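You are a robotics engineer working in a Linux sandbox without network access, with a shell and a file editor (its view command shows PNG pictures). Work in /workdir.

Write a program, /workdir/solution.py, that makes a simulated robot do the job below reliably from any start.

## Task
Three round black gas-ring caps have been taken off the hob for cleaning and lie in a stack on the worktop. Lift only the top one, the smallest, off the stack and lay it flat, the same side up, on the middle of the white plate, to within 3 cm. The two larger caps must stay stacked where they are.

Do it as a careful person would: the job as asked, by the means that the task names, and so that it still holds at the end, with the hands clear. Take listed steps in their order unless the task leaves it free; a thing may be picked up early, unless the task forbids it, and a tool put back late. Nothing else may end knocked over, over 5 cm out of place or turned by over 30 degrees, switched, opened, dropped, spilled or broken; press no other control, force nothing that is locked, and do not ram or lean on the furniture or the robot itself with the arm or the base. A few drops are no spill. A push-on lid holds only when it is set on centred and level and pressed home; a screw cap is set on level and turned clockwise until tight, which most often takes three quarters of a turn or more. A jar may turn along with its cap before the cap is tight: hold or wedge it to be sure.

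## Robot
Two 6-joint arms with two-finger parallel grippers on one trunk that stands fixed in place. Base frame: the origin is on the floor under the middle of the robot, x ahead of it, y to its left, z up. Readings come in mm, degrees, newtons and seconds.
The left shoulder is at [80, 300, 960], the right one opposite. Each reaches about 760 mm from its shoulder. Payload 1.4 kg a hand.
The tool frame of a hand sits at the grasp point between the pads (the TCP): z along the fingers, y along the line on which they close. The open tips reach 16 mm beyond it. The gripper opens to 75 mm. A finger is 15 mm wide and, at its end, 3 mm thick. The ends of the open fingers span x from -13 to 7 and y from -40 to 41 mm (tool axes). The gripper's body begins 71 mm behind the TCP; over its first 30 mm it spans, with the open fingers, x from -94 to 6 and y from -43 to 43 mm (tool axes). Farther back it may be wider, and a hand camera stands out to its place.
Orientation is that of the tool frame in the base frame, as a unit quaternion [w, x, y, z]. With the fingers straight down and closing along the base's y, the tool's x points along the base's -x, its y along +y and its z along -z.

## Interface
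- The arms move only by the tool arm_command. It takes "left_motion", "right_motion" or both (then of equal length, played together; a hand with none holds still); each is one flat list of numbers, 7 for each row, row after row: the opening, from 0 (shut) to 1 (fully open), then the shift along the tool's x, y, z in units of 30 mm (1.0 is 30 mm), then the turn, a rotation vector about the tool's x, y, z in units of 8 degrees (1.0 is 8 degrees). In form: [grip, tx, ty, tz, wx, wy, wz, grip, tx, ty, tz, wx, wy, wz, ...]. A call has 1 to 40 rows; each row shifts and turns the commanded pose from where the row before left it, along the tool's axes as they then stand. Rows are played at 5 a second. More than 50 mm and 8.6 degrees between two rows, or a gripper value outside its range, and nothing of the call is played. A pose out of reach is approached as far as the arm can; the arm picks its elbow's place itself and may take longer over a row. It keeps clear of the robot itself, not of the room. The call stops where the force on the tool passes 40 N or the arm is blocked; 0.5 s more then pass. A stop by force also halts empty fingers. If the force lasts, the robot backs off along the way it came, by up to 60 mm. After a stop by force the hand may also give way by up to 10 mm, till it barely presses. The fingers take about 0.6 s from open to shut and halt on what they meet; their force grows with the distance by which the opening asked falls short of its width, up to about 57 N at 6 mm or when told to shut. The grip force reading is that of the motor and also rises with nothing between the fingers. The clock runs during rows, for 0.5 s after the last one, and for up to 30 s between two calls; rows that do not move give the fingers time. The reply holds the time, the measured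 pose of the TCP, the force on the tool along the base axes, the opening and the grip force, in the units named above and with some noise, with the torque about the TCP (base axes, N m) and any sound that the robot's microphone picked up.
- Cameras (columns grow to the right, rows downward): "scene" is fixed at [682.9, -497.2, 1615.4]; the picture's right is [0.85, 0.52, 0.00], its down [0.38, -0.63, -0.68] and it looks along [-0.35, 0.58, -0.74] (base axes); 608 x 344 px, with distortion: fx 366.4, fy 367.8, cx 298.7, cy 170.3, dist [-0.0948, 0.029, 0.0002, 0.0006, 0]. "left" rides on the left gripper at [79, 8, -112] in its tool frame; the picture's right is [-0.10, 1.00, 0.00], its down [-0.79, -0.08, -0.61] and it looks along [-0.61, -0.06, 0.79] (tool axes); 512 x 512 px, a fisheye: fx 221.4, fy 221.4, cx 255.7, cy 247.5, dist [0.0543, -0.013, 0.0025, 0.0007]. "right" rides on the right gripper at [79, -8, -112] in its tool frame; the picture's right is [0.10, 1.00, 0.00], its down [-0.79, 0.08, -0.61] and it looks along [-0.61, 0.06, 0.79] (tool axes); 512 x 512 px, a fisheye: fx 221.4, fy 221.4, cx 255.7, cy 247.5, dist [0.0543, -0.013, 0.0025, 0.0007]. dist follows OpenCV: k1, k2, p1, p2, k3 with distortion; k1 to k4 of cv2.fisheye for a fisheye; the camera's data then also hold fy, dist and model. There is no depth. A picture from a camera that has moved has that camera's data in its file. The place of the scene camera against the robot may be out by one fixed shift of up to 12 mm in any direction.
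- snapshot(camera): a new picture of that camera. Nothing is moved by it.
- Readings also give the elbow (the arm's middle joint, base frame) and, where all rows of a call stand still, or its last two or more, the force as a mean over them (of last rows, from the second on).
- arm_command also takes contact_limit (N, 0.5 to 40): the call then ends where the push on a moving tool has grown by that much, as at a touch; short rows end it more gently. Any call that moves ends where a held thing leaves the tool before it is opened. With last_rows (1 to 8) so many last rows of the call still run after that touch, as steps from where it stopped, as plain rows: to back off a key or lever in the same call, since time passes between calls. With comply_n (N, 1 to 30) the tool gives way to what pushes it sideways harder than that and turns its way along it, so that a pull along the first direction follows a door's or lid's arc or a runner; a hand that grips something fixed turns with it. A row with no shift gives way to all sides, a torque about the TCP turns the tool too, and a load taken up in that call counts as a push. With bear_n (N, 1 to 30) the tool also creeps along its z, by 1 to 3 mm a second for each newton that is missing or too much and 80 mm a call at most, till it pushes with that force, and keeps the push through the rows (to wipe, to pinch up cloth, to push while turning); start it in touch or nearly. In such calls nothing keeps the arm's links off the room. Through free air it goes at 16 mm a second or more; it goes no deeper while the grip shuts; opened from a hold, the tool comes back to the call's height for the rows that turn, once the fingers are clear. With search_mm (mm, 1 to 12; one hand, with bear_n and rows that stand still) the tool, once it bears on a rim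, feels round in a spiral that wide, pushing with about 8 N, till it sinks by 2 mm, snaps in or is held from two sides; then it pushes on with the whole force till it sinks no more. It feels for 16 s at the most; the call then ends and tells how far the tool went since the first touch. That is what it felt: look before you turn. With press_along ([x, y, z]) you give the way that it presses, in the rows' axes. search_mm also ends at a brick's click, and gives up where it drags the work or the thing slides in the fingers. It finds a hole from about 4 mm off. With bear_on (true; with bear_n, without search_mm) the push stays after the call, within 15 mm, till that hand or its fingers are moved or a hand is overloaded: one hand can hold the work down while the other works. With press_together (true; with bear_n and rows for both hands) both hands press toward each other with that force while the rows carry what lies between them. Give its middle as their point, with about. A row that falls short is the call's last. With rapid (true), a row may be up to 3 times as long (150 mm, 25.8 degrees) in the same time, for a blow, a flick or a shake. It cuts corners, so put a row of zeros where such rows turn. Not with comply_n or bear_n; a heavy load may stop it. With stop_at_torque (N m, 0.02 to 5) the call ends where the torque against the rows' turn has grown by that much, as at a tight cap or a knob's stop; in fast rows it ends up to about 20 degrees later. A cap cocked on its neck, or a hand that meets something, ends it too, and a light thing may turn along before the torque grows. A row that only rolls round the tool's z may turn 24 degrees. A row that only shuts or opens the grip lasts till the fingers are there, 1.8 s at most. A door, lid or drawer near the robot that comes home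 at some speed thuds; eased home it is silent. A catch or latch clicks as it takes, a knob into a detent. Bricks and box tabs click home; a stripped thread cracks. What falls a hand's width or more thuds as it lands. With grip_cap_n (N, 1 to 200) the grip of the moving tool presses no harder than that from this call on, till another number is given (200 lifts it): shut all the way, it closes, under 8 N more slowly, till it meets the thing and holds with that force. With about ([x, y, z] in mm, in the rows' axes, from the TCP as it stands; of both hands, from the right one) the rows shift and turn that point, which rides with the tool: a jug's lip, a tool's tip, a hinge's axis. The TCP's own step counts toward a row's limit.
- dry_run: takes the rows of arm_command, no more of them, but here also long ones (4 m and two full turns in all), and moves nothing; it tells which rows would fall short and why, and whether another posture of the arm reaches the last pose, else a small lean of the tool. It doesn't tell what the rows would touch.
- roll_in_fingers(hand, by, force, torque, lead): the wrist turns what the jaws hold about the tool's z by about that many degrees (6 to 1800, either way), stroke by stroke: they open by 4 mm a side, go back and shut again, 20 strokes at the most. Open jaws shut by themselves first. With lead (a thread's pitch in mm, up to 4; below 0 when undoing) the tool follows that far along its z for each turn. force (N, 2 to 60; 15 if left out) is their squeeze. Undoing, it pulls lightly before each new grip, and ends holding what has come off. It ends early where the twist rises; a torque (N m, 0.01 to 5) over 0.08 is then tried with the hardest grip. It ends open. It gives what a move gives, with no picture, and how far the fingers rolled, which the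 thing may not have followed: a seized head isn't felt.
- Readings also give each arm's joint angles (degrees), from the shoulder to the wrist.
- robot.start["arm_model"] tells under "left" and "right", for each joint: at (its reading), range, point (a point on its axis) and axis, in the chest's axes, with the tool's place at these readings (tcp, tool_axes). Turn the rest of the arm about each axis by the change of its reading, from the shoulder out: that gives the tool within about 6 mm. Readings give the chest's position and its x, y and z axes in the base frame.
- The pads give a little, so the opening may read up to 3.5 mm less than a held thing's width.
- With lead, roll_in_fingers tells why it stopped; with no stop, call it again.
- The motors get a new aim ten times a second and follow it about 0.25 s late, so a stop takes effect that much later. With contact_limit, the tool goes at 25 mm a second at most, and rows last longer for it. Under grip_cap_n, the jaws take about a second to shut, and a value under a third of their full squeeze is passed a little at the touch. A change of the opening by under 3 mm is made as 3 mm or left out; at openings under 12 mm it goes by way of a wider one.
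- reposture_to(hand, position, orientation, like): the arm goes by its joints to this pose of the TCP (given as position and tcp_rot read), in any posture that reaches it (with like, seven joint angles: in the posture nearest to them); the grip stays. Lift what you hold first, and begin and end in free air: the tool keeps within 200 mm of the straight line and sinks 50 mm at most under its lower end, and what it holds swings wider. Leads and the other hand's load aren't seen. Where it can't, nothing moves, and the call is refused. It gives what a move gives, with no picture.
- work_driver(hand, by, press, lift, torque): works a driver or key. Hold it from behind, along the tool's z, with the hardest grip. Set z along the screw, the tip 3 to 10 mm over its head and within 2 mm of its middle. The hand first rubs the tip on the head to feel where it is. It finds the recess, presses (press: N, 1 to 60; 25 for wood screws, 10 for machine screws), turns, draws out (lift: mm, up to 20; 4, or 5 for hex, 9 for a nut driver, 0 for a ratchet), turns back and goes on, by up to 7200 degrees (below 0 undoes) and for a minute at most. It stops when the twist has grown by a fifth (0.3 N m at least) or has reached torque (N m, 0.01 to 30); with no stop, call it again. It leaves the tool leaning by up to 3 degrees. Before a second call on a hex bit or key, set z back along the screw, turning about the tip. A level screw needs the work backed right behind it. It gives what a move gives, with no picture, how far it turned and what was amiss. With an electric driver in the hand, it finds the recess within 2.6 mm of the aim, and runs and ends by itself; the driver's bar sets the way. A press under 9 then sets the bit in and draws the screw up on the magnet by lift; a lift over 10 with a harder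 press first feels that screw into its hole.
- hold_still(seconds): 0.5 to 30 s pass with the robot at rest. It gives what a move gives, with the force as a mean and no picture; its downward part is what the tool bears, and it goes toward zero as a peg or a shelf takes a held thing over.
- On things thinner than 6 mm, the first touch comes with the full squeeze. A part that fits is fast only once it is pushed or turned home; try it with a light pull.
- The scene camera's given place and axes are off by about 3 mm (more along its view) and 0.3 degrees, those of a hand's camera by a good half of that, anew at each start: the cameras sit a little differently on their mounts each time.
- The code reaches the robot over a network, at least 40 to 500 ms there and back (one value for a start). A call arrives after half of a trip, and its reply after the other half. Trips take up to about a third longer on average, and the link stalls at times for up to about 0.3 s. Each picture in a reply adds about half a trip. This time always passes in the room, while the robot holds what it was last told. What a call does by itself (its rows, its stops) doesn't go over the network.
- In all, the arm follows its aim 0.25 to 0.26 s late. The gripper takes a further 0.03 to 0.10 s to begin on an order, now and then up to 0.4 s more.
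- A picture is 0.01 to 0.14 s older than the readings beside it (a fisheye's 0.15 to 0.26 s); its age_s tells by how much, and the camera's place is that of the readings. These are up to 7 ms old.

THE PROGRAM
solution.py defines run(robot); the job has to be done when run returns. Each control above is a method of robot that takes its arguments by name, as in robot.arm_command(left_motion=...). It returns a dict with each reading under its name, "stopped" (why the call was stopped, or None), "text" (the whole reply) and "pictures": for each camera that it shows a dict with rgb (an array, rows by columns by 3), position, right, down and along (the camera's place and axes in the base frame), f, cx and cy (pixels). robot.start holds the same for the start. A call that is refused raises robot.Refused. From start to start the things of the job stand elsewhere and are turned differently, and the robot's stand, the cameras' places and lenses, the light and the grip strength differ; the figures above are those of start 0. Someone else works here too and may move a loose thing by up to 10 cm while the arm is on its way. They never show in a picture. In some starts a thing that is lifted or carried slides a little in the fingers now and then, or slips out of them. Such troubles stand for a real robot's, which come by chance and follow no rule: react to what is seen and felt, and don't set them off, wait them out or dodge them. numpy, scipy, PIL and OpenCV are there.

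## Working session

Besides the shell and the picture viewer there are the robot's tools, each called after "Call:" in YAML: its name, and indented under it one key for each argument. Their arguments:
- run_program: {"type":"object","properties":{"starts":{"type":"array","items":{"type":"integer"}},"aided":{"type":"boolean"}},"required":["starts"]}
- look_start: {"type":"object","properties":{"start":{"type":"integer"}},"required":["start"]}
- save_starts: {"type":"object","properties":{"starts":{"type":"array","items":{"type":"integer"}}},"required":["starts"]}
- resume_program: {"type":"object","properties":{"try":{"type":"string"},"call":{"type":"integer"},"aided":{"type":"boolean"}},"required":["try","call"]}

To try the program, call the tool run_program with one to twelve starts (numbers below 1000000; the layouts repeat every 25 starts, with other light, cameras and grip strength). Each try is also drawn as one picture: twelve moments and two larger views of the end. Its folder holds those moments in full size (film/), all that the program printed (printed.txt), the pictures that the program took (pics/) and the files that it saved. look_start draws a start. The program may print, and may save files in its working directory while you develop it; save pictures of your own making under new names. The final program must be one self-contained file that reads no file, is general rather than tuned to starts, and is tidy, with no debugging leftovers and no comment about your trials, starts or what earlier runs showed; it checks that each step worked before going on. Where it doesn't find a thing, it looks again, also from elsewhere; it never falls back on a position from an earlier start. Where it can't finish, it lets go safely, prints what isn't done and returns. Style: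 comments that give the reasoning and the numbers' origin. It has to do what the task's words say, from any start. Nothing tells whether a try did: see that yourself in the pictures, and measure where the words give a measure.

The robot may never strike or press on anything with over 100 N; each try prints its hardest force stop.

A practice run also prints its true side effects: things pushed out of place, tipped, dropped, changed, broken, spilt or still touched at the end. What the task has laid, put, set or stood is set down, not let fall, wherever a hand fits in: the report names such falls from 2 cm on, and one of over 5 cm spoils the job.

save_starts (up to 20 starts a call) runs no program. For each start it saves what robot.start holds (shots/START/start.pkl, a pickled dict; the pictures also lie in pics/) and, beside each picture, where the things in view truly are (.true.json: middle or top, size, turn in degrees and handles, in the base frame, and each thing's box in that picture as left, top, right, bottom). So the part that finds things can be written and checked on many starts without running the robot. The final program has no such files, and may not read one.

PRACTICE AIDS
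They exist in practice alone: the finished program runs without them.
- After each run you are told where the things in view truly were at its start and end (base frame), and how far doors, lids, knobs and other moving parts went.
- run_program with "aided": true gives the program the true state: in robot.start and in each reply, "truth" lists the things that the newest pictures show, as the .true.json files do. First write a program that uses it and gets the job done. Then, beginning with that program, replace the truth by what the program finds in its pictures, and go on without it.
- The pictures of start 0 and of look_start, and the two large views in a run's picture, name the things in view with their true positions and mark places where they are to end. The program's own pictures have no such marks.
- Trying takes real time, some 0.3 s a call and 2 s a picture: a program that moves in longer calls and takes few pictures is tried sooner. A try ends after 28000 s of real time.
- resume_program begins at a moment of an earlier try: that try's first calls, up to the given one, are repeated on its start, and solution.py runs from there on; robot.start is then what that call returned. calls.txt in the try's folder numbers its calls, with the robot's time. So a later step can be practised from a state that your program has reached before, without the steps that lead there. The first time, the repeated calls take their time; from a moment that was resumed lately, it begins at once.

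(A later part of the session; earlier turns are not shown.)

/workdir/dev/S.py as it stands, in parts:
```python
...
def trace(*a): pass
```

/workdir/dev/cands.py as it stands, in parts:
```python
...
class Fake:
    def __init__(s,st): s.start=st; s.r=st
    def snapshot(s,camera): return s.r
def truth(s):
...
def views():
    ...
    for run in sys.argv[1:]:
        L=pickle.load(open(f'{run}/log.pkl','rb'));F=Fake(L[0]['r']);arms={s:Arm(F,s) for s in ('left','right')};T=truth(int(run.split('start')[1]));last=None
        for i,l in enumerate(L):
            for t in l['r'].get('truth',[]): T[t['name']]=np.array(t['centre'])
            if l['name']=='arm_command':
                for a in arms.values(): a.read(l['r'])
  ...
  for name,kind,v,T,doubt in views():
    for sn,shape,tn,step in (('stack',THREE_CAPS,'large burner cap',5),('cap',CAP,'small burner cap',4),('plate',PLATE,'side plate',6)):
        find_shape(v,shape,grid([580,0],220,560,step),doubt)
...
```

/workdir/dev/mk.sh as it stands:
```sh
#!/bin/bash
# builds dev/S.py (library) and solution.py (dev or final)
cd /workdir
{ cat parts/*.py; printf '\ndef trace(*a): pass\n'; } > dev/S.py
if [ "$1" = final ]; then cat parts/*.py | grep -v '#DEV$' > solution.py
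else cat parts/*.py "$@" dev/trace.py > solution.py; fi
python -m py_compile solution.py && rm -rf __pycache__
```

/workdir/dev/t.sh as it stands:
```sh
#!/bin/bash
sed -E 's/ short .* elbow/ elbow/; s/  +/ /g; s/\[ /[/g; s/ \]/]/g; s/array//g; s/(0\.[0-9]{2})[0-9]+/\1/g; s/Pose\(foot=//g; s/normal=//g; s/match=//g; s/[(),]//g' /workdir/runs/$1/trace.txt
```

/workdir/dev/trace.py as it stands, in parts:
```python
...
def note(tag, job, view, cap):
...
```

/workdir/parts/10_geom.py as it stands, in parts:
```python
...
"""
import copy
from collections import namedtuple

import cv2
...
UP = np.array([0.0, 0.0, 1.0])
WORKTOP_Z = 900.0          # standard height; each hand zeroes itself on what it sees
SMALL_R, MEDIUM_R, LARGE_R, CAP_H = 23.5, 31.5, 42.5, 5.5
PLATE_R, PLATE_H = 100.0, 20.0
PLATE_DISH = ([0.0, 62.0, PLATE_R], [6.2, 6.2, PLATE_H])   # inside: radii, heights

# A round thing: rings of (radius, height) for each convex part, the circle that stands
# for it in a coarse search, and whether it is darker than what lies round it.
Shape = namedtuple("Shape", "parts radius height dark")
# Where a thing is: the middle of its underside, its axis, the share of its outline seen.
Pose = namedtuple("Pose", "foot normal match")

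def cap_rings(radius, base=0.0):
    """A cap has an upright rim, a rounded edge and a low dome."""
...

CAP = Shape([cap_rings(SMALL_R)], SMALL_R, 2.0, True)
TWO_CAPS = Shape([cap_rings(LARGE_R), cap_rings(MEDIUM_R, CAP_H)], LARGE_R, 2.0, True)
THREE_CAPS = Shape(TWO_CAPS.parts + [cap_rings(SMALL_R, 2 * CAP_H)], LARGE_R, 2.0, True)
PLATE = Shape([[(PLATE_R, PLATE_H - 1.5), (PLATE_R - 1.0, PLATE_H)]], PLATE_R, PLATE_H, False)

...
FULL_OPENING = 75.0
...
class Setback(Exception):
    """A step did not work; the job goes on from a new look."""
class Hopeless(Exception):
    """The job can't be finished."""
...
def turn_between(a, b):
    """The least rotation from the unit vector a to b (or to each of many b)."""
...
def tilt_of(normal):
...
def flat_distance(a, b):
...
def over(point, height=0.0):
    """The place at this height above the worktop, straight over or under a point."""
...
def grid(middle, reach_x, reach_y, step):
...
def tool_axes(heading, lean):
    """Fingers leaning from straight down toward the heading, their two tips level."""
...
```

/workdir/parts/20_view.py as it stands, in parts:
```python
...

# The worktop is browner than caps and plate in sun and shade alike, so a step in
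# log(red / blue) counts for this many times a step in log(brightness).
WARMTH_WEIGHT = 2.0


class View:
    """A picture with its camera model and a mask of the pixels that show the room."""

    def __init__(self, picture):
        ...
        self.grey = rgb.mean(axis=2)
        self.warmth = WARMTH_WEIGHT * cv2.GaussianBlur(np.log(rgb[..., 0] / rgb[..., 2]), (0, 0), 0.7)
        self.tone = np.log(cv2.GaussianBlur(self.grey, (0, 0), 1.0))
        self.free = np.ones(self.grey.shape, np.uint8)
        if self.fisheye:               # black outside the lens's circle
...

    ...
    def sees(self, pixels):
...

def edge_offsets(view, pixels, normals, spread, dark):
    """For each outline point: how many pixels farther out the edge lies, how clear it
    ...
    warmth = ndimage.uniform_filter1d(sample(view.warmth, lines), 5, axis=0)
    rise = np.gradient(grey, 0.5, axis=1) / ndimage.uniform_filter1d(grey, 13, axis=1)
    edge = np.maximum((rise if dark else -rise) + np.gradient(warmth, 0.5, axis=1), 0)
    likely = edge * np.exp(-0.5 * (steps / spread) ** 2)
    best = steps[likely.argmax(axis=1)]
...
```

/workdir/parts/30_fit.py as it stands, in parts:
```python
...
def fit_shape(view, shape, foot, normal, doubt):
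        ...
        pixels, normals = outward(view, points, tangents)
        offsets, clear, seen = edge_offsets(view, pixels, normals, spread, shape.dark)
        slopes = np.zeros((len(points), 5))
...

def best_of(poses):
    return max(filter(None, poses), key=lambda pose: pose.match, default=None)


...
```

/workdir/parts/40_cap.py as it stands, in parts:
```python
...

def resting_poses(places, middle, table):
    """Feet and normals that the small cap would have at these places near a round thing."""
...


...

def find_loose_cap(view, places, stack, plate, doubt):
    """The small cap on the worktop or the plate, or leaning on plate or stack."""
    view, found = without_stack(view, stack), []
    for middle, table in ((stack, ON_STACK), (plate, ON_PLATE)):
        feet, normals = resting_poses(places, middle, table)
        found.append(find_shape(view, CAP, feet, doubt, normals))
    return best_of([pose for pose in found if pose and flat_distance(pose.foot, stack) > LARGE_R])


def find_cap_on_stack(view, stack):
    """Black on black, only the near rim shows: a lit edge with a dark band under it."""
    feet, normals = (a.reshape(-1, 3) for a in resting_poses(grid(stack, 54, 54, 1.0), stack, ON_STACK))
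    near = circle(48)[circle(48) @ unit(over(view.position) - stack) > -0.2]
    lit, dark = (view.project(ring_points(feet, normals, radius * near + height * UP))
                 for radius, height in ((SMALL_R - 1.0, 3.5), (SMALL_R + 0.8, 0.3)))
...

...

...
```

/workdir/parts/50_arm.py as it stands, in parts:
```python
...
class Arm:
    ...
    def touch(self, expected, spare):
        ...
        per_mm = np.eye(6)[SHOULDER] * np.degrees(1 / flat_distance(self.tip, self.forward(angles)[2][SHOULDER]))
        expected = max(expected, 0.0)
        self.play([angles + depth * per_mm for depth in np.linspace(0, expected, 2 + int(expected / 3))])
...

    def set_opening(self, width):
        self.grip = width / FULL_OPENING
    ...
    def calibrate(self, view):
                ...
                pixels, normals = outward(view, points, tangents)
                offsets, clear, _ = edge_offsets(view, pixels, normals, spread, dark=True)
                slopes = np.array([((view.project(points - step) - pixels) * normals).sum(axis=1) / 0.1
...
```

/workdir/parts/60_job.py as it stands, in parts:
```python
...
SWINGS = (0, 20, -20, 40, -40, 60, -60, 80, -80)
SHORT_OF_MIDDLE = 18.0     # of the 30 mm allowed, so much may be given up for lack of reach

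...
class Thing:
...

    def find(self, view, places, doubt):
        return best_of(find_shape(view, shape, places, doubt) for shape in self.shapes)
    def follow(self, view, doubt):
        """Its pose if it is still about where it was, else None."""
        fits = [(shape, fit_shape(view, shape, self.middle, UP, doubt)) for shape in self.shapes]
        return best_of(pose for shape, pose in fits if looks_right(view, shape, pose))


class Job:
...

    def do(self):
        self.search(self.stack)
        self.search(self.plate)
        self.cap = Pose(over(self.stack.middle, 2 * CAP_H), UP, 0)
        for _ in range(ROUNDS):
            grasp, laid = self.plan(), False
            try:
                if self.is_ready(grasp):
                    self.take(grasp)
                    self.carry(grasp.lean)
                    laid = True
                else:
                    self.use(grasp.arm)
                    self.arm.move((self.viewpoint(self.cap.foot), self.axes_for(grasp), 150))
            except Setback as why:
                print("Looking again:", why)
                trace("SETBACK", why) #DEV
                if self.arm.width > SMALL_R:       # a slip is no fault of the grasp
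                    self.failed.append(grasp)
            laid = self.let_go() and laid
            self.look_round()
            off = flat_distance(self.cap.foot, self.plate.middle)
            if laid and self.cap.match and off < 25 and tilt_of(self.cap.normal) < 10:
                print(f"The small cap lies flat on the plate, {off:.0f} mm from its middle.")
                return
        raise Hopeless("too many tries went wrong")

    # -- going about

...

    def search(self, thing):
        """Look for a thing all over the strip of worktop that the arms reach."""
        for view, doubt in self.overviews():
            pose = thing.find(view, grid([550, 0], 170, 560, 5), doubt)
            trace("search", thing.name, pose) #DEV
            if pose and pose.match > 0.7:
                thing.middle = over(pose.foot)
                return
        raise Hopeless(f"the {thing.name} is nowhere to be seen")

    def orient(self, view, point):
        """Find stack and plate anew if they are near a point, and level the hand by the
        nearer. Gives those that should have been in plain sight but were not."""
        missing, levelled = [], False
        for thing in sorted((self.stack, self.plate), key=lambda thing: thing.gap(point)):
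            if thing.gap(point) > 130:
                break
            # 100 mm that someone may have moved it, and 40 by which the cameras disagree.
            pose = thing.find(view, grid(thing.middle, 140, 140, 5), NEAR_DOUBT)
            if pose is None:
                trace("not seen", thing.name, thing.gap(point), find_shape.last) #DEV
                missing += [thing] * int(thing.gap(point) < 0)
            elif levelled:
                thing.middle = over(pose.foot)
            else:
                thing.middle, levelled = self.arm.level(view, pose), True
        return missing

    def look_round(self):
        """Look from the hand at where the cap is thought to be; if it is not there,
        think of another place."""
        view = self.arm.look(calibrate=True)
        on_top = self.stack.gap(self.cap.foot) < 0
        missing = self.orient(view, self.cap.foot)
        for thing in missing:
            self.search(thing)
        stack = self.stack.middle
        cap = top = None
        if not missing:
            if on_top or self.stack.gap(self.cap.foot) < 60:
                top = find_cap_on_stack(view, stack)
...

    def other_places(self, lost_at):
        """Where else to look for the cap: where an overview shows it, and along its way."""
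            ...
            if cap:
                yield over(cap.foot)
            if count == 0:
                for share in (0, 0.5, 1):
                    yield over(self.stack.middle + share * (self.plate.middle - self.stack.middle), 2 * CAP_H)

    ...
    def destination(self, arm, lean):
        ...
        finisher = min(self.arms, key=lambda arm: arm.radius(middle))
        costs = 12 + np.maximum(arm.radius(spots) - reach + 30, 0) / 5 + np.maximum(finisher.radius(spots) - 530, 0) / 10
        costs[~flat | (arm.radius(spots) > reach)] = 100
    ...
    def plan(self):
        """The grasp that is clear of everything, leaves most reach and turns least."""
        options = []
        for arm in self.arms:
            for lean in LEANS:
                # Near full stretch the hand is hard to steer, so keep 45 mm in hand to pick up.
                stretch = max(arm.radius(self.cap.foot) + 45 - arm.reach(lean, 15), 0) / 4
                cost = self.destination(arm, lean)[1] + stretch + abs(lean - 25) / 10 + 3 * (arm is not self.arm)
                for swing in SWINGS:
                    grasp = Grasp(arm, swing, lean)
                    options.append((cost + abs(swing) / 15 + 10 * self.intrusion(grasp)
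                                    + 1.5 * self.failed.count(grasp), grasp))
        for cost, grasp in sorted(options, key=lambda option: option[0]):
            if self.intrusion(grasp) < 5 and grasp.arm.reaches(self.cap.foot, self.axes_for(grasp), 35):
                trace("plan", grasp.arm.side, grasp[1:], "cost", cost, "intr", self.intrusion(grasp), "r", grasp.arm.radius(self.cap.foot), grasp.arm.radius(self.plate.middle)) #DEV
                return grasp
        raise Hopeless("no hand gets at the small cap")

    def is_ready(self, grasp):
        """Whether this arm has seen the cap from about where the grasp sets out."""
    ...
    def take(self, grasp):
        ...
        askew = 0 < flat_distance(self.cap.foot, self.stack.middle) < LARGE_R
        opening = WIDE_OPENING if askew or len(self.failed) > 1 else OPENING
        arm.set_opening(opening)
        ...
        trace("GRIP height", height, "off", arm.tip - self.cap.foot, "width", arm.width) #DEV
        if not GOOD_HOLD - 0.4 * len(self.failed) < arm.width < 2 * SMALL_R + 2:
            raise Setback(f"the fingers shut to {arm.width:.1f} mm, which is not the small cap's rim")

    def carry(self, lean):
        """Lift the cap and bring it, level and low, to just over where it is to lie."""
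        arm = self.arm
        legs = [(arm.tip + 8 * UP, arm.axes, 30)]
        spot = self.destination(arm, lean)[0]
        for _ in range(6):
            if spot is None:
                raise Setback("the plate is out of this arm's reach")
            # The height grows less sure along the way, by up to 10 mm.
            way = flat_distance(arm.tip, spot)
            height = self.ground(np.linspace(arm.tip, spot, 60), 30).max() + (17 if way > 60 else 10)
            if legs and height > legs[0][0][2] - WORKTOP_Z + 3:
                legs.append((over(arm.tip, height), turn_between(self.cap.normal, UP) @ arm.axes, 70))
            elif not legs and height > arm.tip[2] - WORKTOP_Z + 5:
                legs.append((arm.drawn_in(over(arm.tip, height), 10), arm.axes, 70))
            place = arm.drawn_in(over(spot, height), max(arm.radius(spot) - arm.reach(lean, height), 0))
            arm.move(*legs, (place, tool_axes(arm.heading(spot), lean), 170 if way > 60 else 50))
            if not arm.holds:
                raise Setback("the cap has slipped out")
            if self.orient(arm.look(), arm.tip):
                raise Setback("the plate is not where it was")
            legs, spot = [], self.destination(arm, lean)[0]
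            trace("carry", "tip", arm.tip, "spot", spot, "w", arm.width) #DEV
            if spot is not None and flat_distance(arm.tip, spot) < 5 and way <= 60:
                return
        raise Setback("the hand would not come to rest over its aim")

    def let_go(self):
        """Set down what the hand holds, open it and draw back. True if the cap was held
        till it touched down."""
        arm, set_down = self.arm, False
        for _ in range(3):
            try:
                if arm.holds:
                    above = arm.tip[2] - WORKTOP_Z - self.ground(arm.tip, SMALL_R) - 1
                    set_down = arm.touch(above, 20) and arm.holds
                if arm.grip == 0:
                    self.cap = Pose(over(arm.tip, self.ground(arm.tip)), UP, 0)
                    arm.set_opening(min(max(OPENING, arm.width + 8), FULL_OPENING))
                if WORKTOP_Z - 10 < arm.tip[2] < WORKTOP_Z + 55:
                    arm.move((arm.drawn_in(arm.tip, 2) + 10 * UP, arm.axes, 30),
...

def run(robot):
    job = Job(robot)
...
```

View /workdir/dev/v.png

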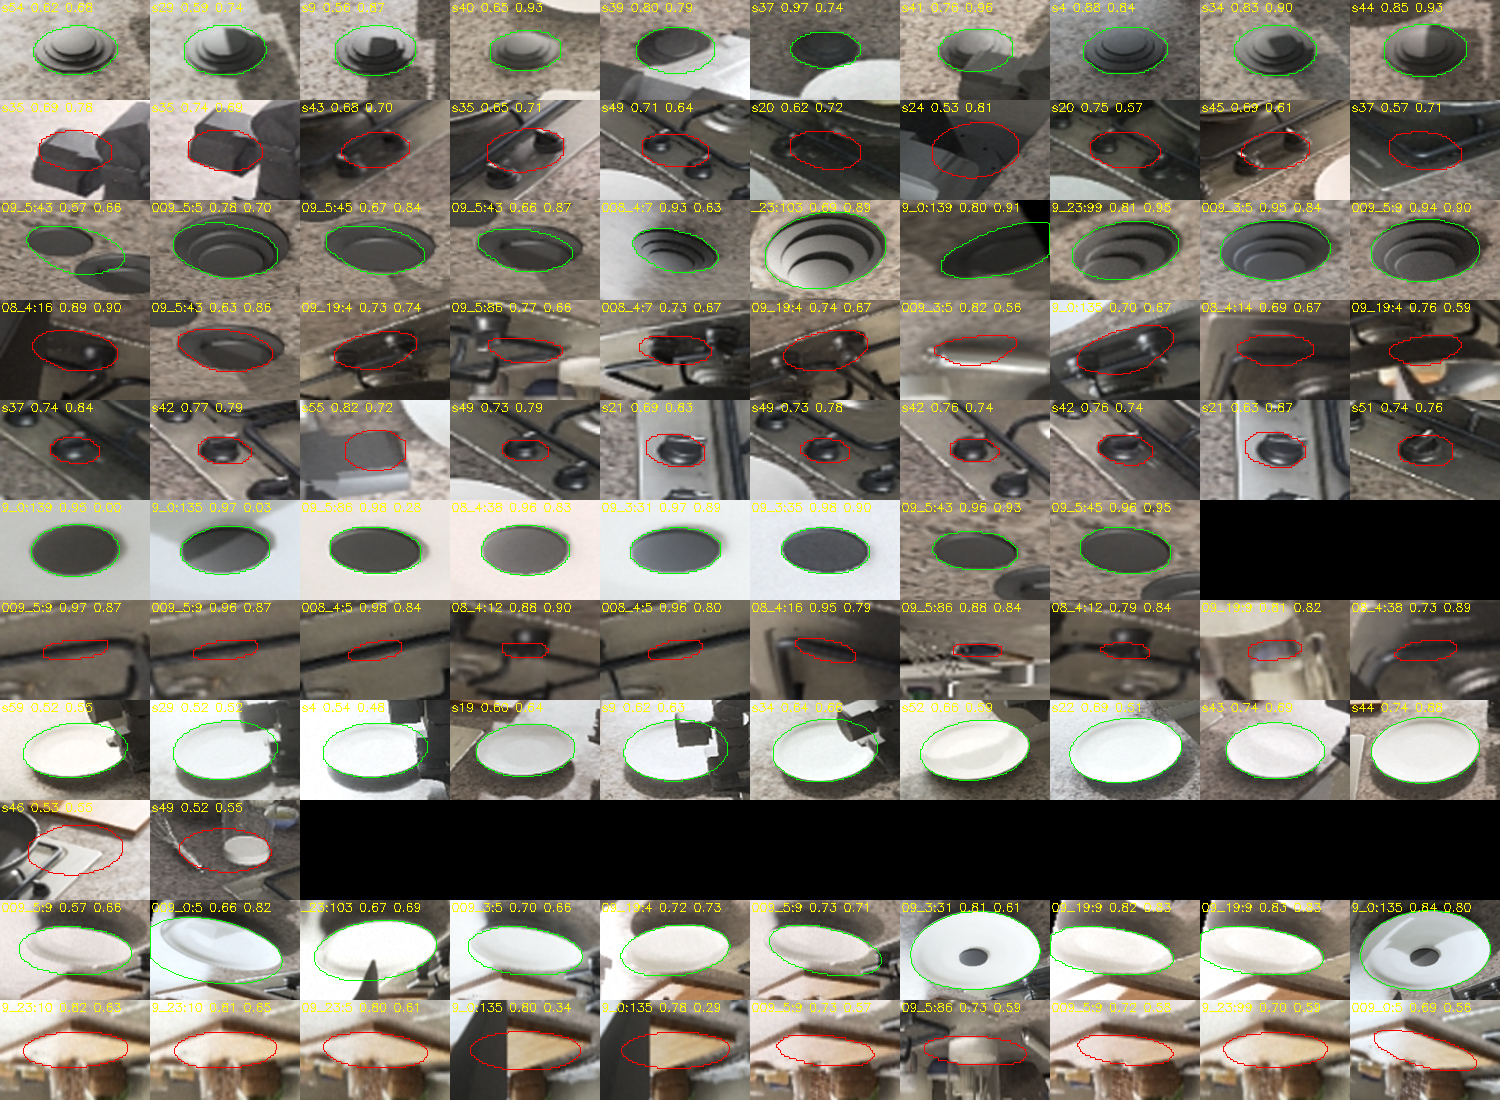

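```bash
cd /workdir && python - <<'E'
p='parts/10_geom.py'; s=open(p).read()
s=s.replace('''# A round thing: rings of (radius, height) for each convex part, the circle that stands
# for it in a coarse search, and whether it is darker than what lies round it.
Shape = namedtuple("Shape", "parts radius height dark")
# Where a thing is: the middle of its underside, its axis, the share of its outline seen.
''','''# How the ground round a thing differs from it, as weights of brightness and of warmth.
# A sunlit cap is as bright as the worktop and its shadow darker, but neither is as brown.
BROWNER, LIGHTER, DARKER = (0.6, 1.4), (1.0, 0.3), (-1.0, 1.0)
# A round thing: rings of (radius, height) for each convex part, the circle that stands
# for it in a coarse search, and its ground.
Shape = namedtuple("Shape", "parts radius height ground")
# Where a thing is: the middle of its underside, its axis, and how well it fits (0 to 1).
''')
s=s.replace("2.0, True)","2.0, BROWNER)").replace("PLATE_H, False)","PLATE_H, DARKER)")
s=s.replace("TWO_CAPS = Shape","CAP_ON_PLATE = CAP._replace(ground=LIGHTER)\nTWO_CAPS = Shape")
open(p,'w').write(s)

p='parts/20_view.py'; s=open(p).read()
s=s.replace('''# The worktop is browner than caps and plate in sun and shade alike, so a step in
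# log(red / blue) counts for this many times a step in log(brightness).
WARMTH_WEIGHT = 2.0


''','')
s=s.replace('''        self.warmth = WARMTH_WEIGHT * cv2.GaussianBlur(np.log(rgb[..., 0] / rgb[..., 2]), (0, 0), 0.7)
        self.tone = np.log(cv2.GaussianBlur(self.grey, (0, 0), 1.0))
''','''        # In logarithms, exposure and colour cast drop out of all differences.
        self.tone = np.log(cv2.GaussianBlur(self.grey, (0, 0), 1.0))
        self.warmth = 2 * cv2.GaussianBlur(np.log(rgb[..., 0] / rgb[..., 2]), (0, 0), 0.7)
        self.redness = cv2.GaussianBlur(np.log(rgb[..., 0] / rgb[..., 1]), (0, 0), 1.2)
''')
s=s.replace("def edge_offsets(view, pixels, normals, spread, dark):","def edge_offsets(view, pixels, normals, spread, ground):")
s=s.replace('''    rise = np.gradient(grey, 0.5, axis=1) / ndimage.uniform_filter1d(grey, 13, axis=1)
    edge = np.maximum((rise if dark else -rise) + np.gradient(warmth, 0.5, axis=1), 0)
''','''    rise = np.gradient(grey, 0.5, axis=1) / ndimage.uniform_filter1d(grey, NORM, axis=1)
    edge = ground[0] * rise + ground[1] * np.gradient(warmth, 0.5, axis=1)
    # From afar only a lasting step counts, not the thin lines of the inner rims.
    edge = np.maximum(ndimage.gaussian_filter1d(edge, min(spread - 0.9, 4), axis=1), 0)
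''')
s=s.replace("class View:","NORM = 41 #DEV\nclass View:")
open(p,'w').write(s)

p='parts/30_fit.py'; s=open(p).read()
s=s.replace("spread, shape.dark)","spread, shape.ground)")
a=s.index('def best_of')
s=s[:a]+'''def best_of(poses, least=0.0):
    return max((pose for pose in poses if pose and pose.match > least), key=lambda pose: pose.match, default=None)


def judged(view, shape, pose):
    """The pose with its match lowered as far as inside and ground look wrong."""
    body = body_points(sum(shape.parts, []), pose.foot, pose.normal)
    depth = cv2.distanceTransform(view.cover(body, 0), cv2.DIST_L2, 3)
    inside = (depth > 1.5) & (view.free > 0)
    around = (view.cover(body, 7) & ~view.cover(body, 2) & view.free) > 0
    # Under 10 pixels across, any bar of the hob's grate would pass for a cap.
    if depth.max() < 5 or inside.sum() < 0.4 * (depth > 1.5).sum() or around.sum() < 40:
        return pose._replace(match=0.0)

    def parting(image, least):         # 1 if a threshold parts inside from ground
        low, high = np.median(image[inside]), np.median(image[around])
        share = min((image[inside] < (low + high) / 2).mean(), (image[around] > (low + high) / 2).mean())
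        return np.clip((share - 0.5) / 0.3, 0, 1) * np.clip((high - low) / least, 0, 1)

    if shape.ground == BROWNER:        # the hob's steel looks warm too, but yellow, not red
        trust = parting(view.redness, 0.04)
    elif shape.ground == LIGHTER:
        trust = parting(view.tone, 0.25)
    else:                              # glare can outshine the plate, but not on all sides
        grain = np.median(np.hypot(*np.gradient(view.tone))[inside])
        trust = float(depth.max() > 12 and grain < 0.015
                      and np.median(view.tone[inside]) > np.percentile(view.tone[around], 25) + 0.1
                      and np.median(view.warmth[inside]) < np.median(view.warmth[around]) + 0.05)
    judged.last = (pose.match, trust) #DEV
    return pose._replace(match=pose.match * trust)


def find_shape(view, shape, places, doubt, normals=UP):
    """The best fit of a shape among a grid of places, or None if none is convincing.

    doubt tells how far the places may be out, in height and in tilt.
    """
    feet, normals = places.reshape(-1, 3), np.broadcast_to(normals, places.shape).reshape(-1, 3)
    # Doubt about height and tilt is doubt about how large the thing looks.
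    scale = min(0.2, 0.02 * doubt[1] + 0.5 * doubt[0] / max(view.position[2] - WORKTOP_Z, 1))
    slack = min(0.3, scale + 4 / shape.radius)
    inner, outer = (rim_pixels(view, shape, feet, normals, 1 + s) for s in (-slack, slack))
    tones = sample(view.tone, inner)
    steps = (shape.ground[0] * (sample(view.tone, outer) - tones)
             + shape.ground[1] * (sample(view.warmth, outer) - sample(view.warmth, inner)))
    scores = (np.tanh(steps / 0.25) * (view.sees(inner) & view.sees(outer))).mean(axis=1)
    scores -= np.median(np.abs(tones - np.roll(tones, 1, axis=1)), axis=1)
    highest = ndimage.maximum_filter(scores.reshape(places.shape[:-1]), 7).ravel()
    peaks = sorted(np.flatnonzero((scores == highest) & (scores > 0.25)), key=lambda i: -scores[i])

    def fitted(foot, normal):
        return judged(view, shape, fit_shape(view, shape, foot, normal, (slack * shape.radius, *doubt)))

    best = best_of(fitted(feet[i], normals[i]) for i in peaks[:6])
    if best:                           # it may have caught on a shadow: start again nearer and farther
        ray = best.foot - view.position
        best = best_of([best, *(fitted(best.foot + s * scale * ray, best.normal) for s in (-0.5, 0, 0.5))])
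    find_shape.last = best #DEV
    return best_of([best], 0.45)


'''
open(p,'w').write(s)

p='parts/40_cap.py'; s=open(p).read()
a=s.index('def find_loose_cap'); b=s.index('def find_cap_on_stack')
s=s[:a]+'''def find_loose_cap(view, places, stack, plate, doubt):
    """The small cap on the worktop or the plate, or leaning on stack or plate."""
    view = without_stack(view, stack)
    feet, normals = resting_poses(places, stack, ON_STACK)
    found = [find_shape(view, CAP, feet, doubt, normals)]
    feet, normals = resting_poses(grid(plate, 126, 126, 3), plate, ON_PLATE)
    for shape in (CAP_ON_PLATE, CAP):
        pose = find_shape(view, shape, feet, doubt, normals)
        if pose and flat_distance(pose.foot, plate) < PLATE_R + SMALL_R:
            found.append(pose)
    return best_of([pose for pose in found if pose and flat_distance(pose.foot, stack) > LARGE_R], 0.55)


'''+s[b:]
open(p,'w').write(s)
p='parts/50_arm.py'; s=open(p).read()
s=s.replace("spread, dark=True)","spread, (1.0, 1.0))")
open(p,'w').write(s)
p='parts/60_job.py'; s=open(p).read()
s=s.replace('''        fits = [(shape, fit_shape(view, shape, self.middle, UP, doubt)) for shape in self.shapes]
        return best_of(pose for shape, pose in fits if looks_right(view, shape, pose))
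''','''        return best_of((fit_shape(view, shape, self.middle, UP, doubt) for shape in self.shapes), 0.5)
''')
open(p,'w').write(s)
E
dev/mk.sh
cat > dev/bench.py <<'E'
import sys; sys.path.insert(0,'dev')
from cands import *
np.set_printoptions(suppress=True,linewidth=200,precision=2,legacy='1.25')
R={}
for name,kind,v,T,doubt in views():
    for sn,shapes,tn,step in (('stack',(THREE_CAPS,TWO_CAPS),'large burner cap',5),('cap',(CAP,),'small burner cap',4),('plate',(PLATE,),'side plate',5)):
        vv=without_stack(v,over(st.foot)) if sn=='cap' and st else v
        p=best_of(find_shape(vv,sh,grid([550,0],170 if sn!='cap' else 240,560,step),doubt) for sh in shapes)
        if sn=='stack': st=p
        if sn=='cap' and p and flat_distance(p.foot,T['large burner cap'])<50: continue
        k='none' if p is None else 'true' if flat_distance(p.foot,T[tn])<50 else 'false'
        R.setdefault((sn,kind,k),[]).append((round(float(p.match),2) if p else 0,name.replace('_start','_')))
for k in sorted(R):
    x=sorted(R[k],reverse=k[2]=='false'); print(*k,len(x),*['%s=%s'%(n,m) for m,n in x[:7] if k[2]!='none' or k[0]!='cap'])
E
cat > dev/bias.py <<'E'
import sys; sys.path.insert(0,'dev')
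from cands import *
import re
np.set_printoptions(suppress=True,linewidth=200,precision=2,legacy='1.25')
for norm in (13,41):
  S.NORM=norm; print('NORM',norm)
  for run in sys.argv[1:]:
    L=pickle.load(open(f'{run}/log.pkl','rb'));F=Fake(L[0]['r']);arms={s:Arm(F,s) for s in ('left','right')};o=[]
    tr=open(f'{run}/trace.txt').read()
    def at(i,cal=False):
        a=arms[L[i]['kw']['camera']];a.read([l for l in L[:i] if l['name']=='arm_command'][-1]['r']);F.r=L[i]['r'];return a,a.look(cal)
    for g in [int(x) for x in re.findall(r'\[(\d+)\] GRIP',tr)][:1]:
        sn=[i for i in range(g) if L[i]['name']=='snapshot'];f=None
        first=int(re.findall(r'\[(\d+)\] CAP',tr[:tr.index('GRIP')])[-1])
        for k,i in enumerate([i for i in sn if i>=first]):
            a,v=at(i,k<3)
            p=find_shape(v,THREE_CAPS,grid(a.tip,140,140,5),NEAR_DOUBT) if f is None else fit_shape(v,THREE_CAPS,f,UP,(5,3,1.5)); f=a.level(v,p)
        a.read(L[g-1]['r']); o+=['contact',a.tip-f-11*UP,'m %.2f'%p.match]
    for n in pickle.load(open(f'{run}/notes.pkl','rb')):
        if abs(n['truth']['small burner cap']['centre'][2]-909)<1:
            a,v=at(n['i'],True);p=find_shape(v,PLATE,grid(a.tip,140,140,5),NEAR_DOUBT);f=a.level(v,p);c=find_shape(v,CAP_ON_PLATE,grid(f,60,60,3)+6*UP,(5,6))
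            o+=['capz %.1f t %.1f m %.2f %.2f'%(c.foot[2]-900,tilt_of(c.normal),p.match,c.match)]
    print(run[5:],*o)
E
(python dev/bench.py runs/008* runs/009* > /tmp/b.txt 2>&1 &) ; python dev/bias.py runs/008* runs/009_start{0,3,5,23}; sleep 200; cat /tmp/b.txt
```

```text
NORM 13
008_start4 contact [-0.44  0.87  0.35] m 0.92 capz 2.0 t 1.8 m 0.94 0.96
009_start0 contact [-0.24  0.51  1.46] m 0.92 capz 4.0 t 1.7 m 0.84 0.97 capz -0.4 t 2.3 m 0.95 0.96
009_start3 contact [ 0.04 -0.16  0.81] m 0.93 capz 2.3 t 1.1 m 0.81 0.96 capz 2.1 t 1.2 m 0.98 0.98 capz 2.2 t 1.1 m 0.98 0.99
009_start5 contact [-1.25  1.43  0.1 ] m 0.94 capz 2.7 t 0.9 m 0.98 0.98
009_start23 contact [-0.25  0.4   0.95] m 0.90
NORM 41
008_start4 contact [-0.38  0.92  0.17] m 0.92 capz 2.8 t 1.9 m 0.94 0.95
009_start0 contact [0.02 0.63 1.15] m 0.91 capz 4.5 t 1.5 m 0.83 0.97 capz -3.5 t 1.6 m 0.95 0.95
009_start3 contact [ 0.39 -0.14  0.48] m 0.92 capz 2.7 t 0.8 m 0.80 0.96 capz 2.7 t 1.1 m 0.98 0.98 capz 2.8 t 1.0 m 0.98 0.98
009_start5 contact [-1.16  1.62 -0.06] m 0.93 capz 1.4 t 0.6 m 0.98 0.98
009_start23 contact [0.11 0.71 0.64] m 0.89
cap hand false 4 009_5:86=0.66 009_5:5=0.66 009_19:13=0.53 009_0:139=0.52
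cap hand none 17
cap hand true 3 009_3:31=0.48 009_5:43=0.94 009_5:45=0.94
cap scene false 14 s48=0.83 s37=0.73 s57=0.71 s49=0.7 s15=0.66 s11=0.66 s33=0.61
cap scene none 46
plate hand false 1 009_19:4=0.68
plate hand none 9 008_4:12=0 008_4:16=0 008_4:5=0 008_4:7=0 009_19:13=0 009_5:12=0 009_5:43=0
plate hand true 15 009_5:9=0.59 009_0:5=0.69 009_23:103=0.7 009_3:5=0.76 009_3:31=0.8 009_0:135=0.81 009_19:9=0.83
plate scene none 1 s54=0
plate scene true 59 s29=0.52 s4=0.54 s59=0.58 s19=0.6 s9=0.62 s34=0.64 s52=0.66
stack hand false 1 008_4:38=0.45
stack hand none 5 008_4:7=0 009_0:135=0 009_19:13=0 009_19:9=0 009_3:31=0
stack hand true 19 009_23:103=0.68 009_19:4=0.77 009_23:99=0.8 009_23:10=0.88 009_23:5=0.89 009_0:139=0.9 009_5:9=0.91
stack scene false 1 s45=0.69
stack scene none 2 s19=0 s54=0
stack scene true 57 s29=0.59 s39=0.69 s9=0.69 s55=0.71 s37=0.75 s41=0.75 s56=0.8
```

```bash
cd /workdir && python - <<'E'
def sub(p,*pairs):
    s=open(p).read()
    for a,b in pairs:
        if isinstance(a,tuple):
            i=s.index(a[0]); j=s.index(a[1],i); s=s[:i]+b+s[j:]
        else:
            assert a in s,a; s=s.replace(a,b)
    open(p,'w').write(s)
open('dev/sub.py','w').write('''def sub(p,*pairs):
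    s=open(p).read()
    for a,b in pairs:
        if isinstance(a,tuple):
            i=s.index(a[0]); j=s.index(a[1],i); s=s[:i]+b+s[j:]
        else:
            assert a in s,a; s=s.replace(a,b)
    open(p,'w').write(s)
''')
sub('parts/20_view.py',("NORM = 41 #DEV\n",""),("grey, NORM,","grey, 41,"))
sub('parts/10_geom.py',("CAP_ON_PLATE = CAP._replace(ground=LIGHTER)","CAP_ON_PLATE = Shape([cap_rings(SMALL_R - 0.4)], SMALL_R, 2.0, LIGHTER)    # white bleeds over its edge"))
sub('parts/40_cap.py',('''    return best_of([pose for pose in found if pose and flat_distance(pose.foot, stack) > LARGE_R], 0.55)
''','''    cap = best_of([pose for pose in found if pose and flat_distance(pose.foot, stack) > LARGE_R], 0.55)
    if cap is None or tilt_of(cap.normal) > FLAT:
        return cap
    # What a flat cap lies on tells its distance better than its size does.
    floor = PLATE_FLOOR * (flat_distance(cap.foot, plate) < PLATE_DISH[0][1])
    ray = cap.foot - view.position
    return Pose(cap.foot + ray * (WORKTOP_Z + floor - cap.foot[2]) / ray[2], UP, cap.match)
'''),("def resting_poses","FLAT = 4.0                 # a cap that lies flat is seen at less tilt than this\n\n\ndef resting_poses"))
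sub('parts/10_geom.py',("PLATE_R, PLATE_H = 100.0, 20.0","PLATE_R, PLATE_H, PLATE_FLOOR = 100.0, 20.0, 6.2"),("[6.2, 6.2, PLATE_H]","[PLATE_FLOOR, PLATE_FLOOR, PLATE_H]"))
sub('parts/50_arm.py',(("        expected = max(expected, 0.0)","    def set_opening"),'''        expected, goal, stalled = max(expected, 0.0), self.tip[2] - expected, False
        self.play([angles + depth * per_mm for depth in np.linspace(0, expected, 2 + int(expected / 3))])
        for depth in expected + np.arange(2.5, spare + 0.1, 2.5):
            before, stalled_before = self.tip[2], stalled
            self.play([angles + depth * per_mm])
            trace("touch", expected, depth, "z", before, self.tip[2]) #DEV
            stalled = before - self.tip[2] < 1.0
            if stalled and (stalled_before or self.tip[2] < goal + 1.5):    # too early may be friction
                return True
        return False

'''))
sub('parts/60_job.py',
(("    def do(self):","    # -- going about"),'''    def do(self):
        self.search(self.stack)
        self.search(self.plate)
        self.cap = Pose(over(self.stack.middle, 2 * CAP_H), UP, 0)
        for _ in range(ROUNDS):
            grasp, laid = self.plan(), False
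            try:
                if self.is_ready(grasp):
                    self.take(grasp)
                    self.carry(grasp.lean)
                    laid = self.let_go()
                else:
                    self.use(grasp.arm)
                    self.arm.move((self.viewpoint(self.cap.foot), self.axes_for(grasp), 150))
            except Setback as why:
                print("Looking again:", why)
                trace("SETBACK", why) #DEV
                self.failed.append(grasp)
                self.get_clear()
            self.look_round()
            off = flat_distance(self.cap.foot, self.plate.middle)
            if laid and self.cap.match and off < NEAR_ENOUGH and tilt_of(self.cap.normal) < 2 * FLAT:
                print(f"The small cap lies flat on the plate, {off:.0f} mm from its middle.")
                return
        raise Hopeless("too many tries went wrong")

'''),
("SHORT_OF_MIDDLE = 18.0     # of the 30 mm allowed, so much may be given up for lack of reach","NEAR_ENOUGH = 24.0         # the 30 mm allowed, less the doubt in measuring it\nSHORT_OF_MIDDLE = 16.0     # so much of that may be given up for lack of reach"),
(("    def search(self, thing):","    def other_places"),'''    def search(self, thing):
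        """Look for a thing all over the strip of worktop that the arms reach, till one view
        leaves no doubt; failing that, go by the best of them."""
        best = None
        for view, doubt in self.overviews():
            pose = thing.find(view, grid([550, 0], 170, 560, 5), doubt)
            if pose and thing.middle is not None and flat_distance(pose.foot, thing.middle) < 50:
                pose = pose._replace(match=pose.match - 0.2)    # it has just been missed there
            trace("search", thing.name, pose) #DEV
            best = best_of([best, pose])
            if best and best.match > 0.72:
                break
        if best is None:
            raise Hopeless(f"the {thing.name} is nowhere to be seen")
        thing.middle = over(best.foot)

    def orient(self, view, point):
        """Find stack and plate anew if they are near a point, and level the hand by the
        nearer. Gives those that should have been in plain sight but were not."""
        missing, levelled = [], False
        for thing in sorted((self.stack, self.plate), key=lambda thing: thing.gap(point)):
            gap = thing.gap(point)
            pose = thing.find(view, thing.surroundings(), NEAR_DOUBT) if gap < 130 else None
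            if pose is None and gap < 0:
                trace("not seen", thing.name, gap, find_shape.last) #DEV
                missing.append(thing)
            elif pose and (gap < 30 or pose.match > 0.8):    # from aside, only a clear fit counts
                thing.middle = over(pose.foot) if levelled else self.arm.level(view, pose)
                levelled = True
        return missing

    def find_cap(self, view):
        stack, top = self.stack.middle, None
        if self.stack.gap(self.cap.foot) < 110:
            top = find_cap_on_stack(view, stack)
            trace("top", top.foot - stack, find_cap_on_stack.last) #DEV
            # Light from the side shifts the rim's look by up to 3 mm.
            if top.match > 0.3 and flat_distance(top.foot, stack) < 4:
                return Pose(over(stack, 2 * CAP_H), UP, top.match)
        places = grid(self.cap.foot, 129, 180, 3)
        return best_of([find_loose_cap(view, places, stack, self.plate.middle, (5, 6)),
                        top and top._replace(match=0.4 + top.match / 3)], 0.55)

    def look_round(self):
        """Look from the hand at where the cap is thought to be; if it is not there,
        think of another place."""
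        view = self.arm.look(calibrate=True)
        missing = self.orient(view, self.cap.foot)
        cap = None if missing else self.find_cap(view)
        note("cap", self, view, cap) #DEV
        for thing in missing:
            self.search(thing)
        if cap:
            self.cap, self.hunches = cap, None
            if self.plate.gap(cap.foot) > 30:      # has someone moved the plate meanwhile?
                plate = self.plate.find(self.scene(), self.plate.surroundings(), SCENE_DOUBT)
                if plate and plate.match > 0.6 and flat_distance(plate.foot, self.plate.middle) > 25:
                    trace("plate moved", self.plate.middle, plate) #DEV
                    self.plate.middle = over(plate.foot)
            return
        self.hunches = self.hunches or self.other_places(self.cap.foot)
        place = missing[0].middle if missing else next(self.hunches, None)
        if place is None:
            raise Hopeless("the small cap is nowhere to be seen")
        self.cap = Pose(over(place, self.ground(place)), UP, 0)

'''),
("yield over(cap.foot)","yield cap.foot"),
("yield over(self.stack.middle + share * (self.plate.middle - self.stack.middle), 2 * CAP_H)","yield self.stack.middle + share * (self.plate.middle - self.stack.middle)"),
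("    def find(self, view, places, doubt):",'''    def surroundings(self):
        """Someone may have moved it by 100 mm, and the cameras disagree by up to 40."""
        return grid(self.middle, 140, 140, 5)

    def find(self, view, places, doubt):'''),
("costs = 12 + np.maximum(arm.radius(spots) - reach + 30, 0) / 5 + np.maximum(finisher.radius(spots) - 530, 0) / 10","costs = 9 + np.maximum(arm.radius(spots) - reach + 30, 0) / 5 + np.maximum(finisher.radius(spots) - 560, 0) / 10"),
(("        options = []","    def is_ready"),'''        options = []
        for arm, lean in itertools.product(self.arms, LEANS):
            # Near full stretch the hand is hard to steer, so keep 50 mm in hand to pick up.
            stretch = max(arm.radius(self.cap.foot) + 50 - arm.reach(lean, 15), 0) / 2
            cost = self.destination(arm, lean)[1] + stretch + abs(lean - 25) / 10 + 6 * (arm is not self.arm)
            for swing in SWINGS:
                grasp = Grasp(arm, swing, lean)
                intrusion = self.intrusion(grasp) if self.cap.match else 0
                if intrusion < 5:
                    options.append((cost + abs(swing) / 15 + 10 * intrusion + self.failed.count(grasp) / 2, grasp))
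        for cost, grasp in sorted(options, key=lambda option: option[0]):
            if grasp.arm.reaches(self.cap.foot, self.axes_for(grasp), 33):
                trace("plan", grasp.arm.side, grasp[1:], "cost", cost, "intr", self.intrusion(grasp), "r", grasp.arm.radius(self.cap.foot), grasp.arm.radius(self.plate.middle)) #DEV
                return grasp
        raise Hopeless("no hand gets at the small cap")

'''),
("len(self.failed) > 1 else","len(self.failed) % 3 == 2 else"),
("if not GOOD_HOLD - 0.4 * len(self.failed) < arm.width","if not GOOD_HOLD - min(0.3 * len(self.failed), 2) < arm.width"),
(("    def carry(self, lean):","def run(robot)"),'''    def carry(self, lean):
        """Lift the cap and bring it, level and low, to just over where it is to lie."""
        arm = self.arm
        legs = [(arm.tip + 8 * UP, arm.axes, 30)]
        level_axes = turn_between(self.cap.normal, UP) @ arm.axes
        for _ in range(5):
            spot = self.destination(arm, lean)[0]
            if spot is None:
                raise Setback("the plate is out of this arm's reach")
            # Over a long way the hand's height drifts by up to 10 mm, and it needs a new look.
            far = flat_distance(arm.tip, spot) > 50
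            height = self.ground(np.linspace(arm.tip, spot, 60), 30).max() + (17 if far else 10)
            if WORKTOP_Z + height > arm.tip[2] + 11:
                legs.append((over(arm.tip, height), level_axes, 70))
            place = arm.drawn_in(over(spot, height), max(arm.radius(spot) - arm.reach(lean, height), 0))
            arm.move(*legs, (place, tool_axes(arm.heading(spot), lean), 170 if far else 50))
            if not arm.holds:
                raise Setback("the cap has slipped out")
            if not far:
                return
            if self.orient(arm.look(), arm.tip):
                raise Setback("the plate is not where it was")
            trace("carry", "tip", arm.tip, "spot", spot, "w", arm.width) #DEV
            legs, level_axes = [], arm.axes
        raise Setback("the hand would not come to rest over its aim")

    def let_go(self):
        """Set down what the hand holds, open it and draw it back. True if the cap was held
        till it touched down."""
        arm, set_down = self.arm, False
        if arm.holds:
            set_down = arm.touch(arm.tip[2] - WORKTOP_Z - self.ground(arm.tip, SMALL_R) - 1, 25) and arm.holds
        floor = over(arm.tip, self.ground(arm.tip))
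        if arm.grip == 0:
            self.cap = Pose(floor, UP, 0)
            arm.set_opening(min(max(OPENING, arm.width + 8), FULL_OPENING))
        if WORKTOP_Z - 10 < arm.tip[2] < WORKTOP_Z + 55:
            arm.move((arm.drawn_in(arm.tip, 2) + 10 * UP, arm.axes, 30), (self.viewpoint(floor), arm.axes, 120))
        return set_down

    def get_clear(self):
        """Let go after a setback, once the fingers have settled on what is left in them."""
        for _ in range(3):
            try:
                if self.arm.holds:
                    self.arm.set_opening(0)
                self.let_go()
                return
            except Setback as why:
                print("While letting go:", why)
        raise Hopeless("the hand can't get clear")

    def finish(self):
        if self.arm:
            self.get_clear()
            self.park()


'''))
sub('parts/10_geom.py',("import copy\n","import copy\nimport itertools\n"))
E
dev/mk.sh
cat > dev/s.sh <<'E'
#!/bin/bash
# short summary of runs
for r in /workdir/runs/$1*; do r=$(basename $r); echo "== $r"; /workdir/dev/t.sh $r | grep -E "${2:-plan|GRIP|SETB|CAP|not seen|NOTE|moved|hunch|DROP}" | sed -E "s/'//g; s/the commanded pose.*//; s/d_stack/S/; s/d_plate/P/; s/\.[0-9]*([] ])/\1/g" | cut -c1-150; done
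E
chmod +x dev/s.sh; sed -i 's|s/\\.\[0-9\]\*(\[\] \])/\\1/g|s/([0-9]{2}\\.[0-9])[0-9]/\\1/g; s/([0-9]{3})\\.[0-9]*/\\1/g|' dev/s.sh; cat dev/s.sh | tail -1
```

```text
for r in /workdir/runs/$1*; do r=$(basename $r); echo "== $r"; /workdir/dev/t.sh $r | grep -E "${2:-plan|GRIP|SETB|CAP|not seen|NOTE|moved|hunch|DROP}" | sed -E "s/'//g; s/the commanded pose.*//; s/d_stack/S/; s/d_plate/P/; s/([0-9]{2}\.[0-9])[0-9]/\1/g; s/([0-9]{3})\.[0-9]*/\1/g" | cut -c1-150; done
```

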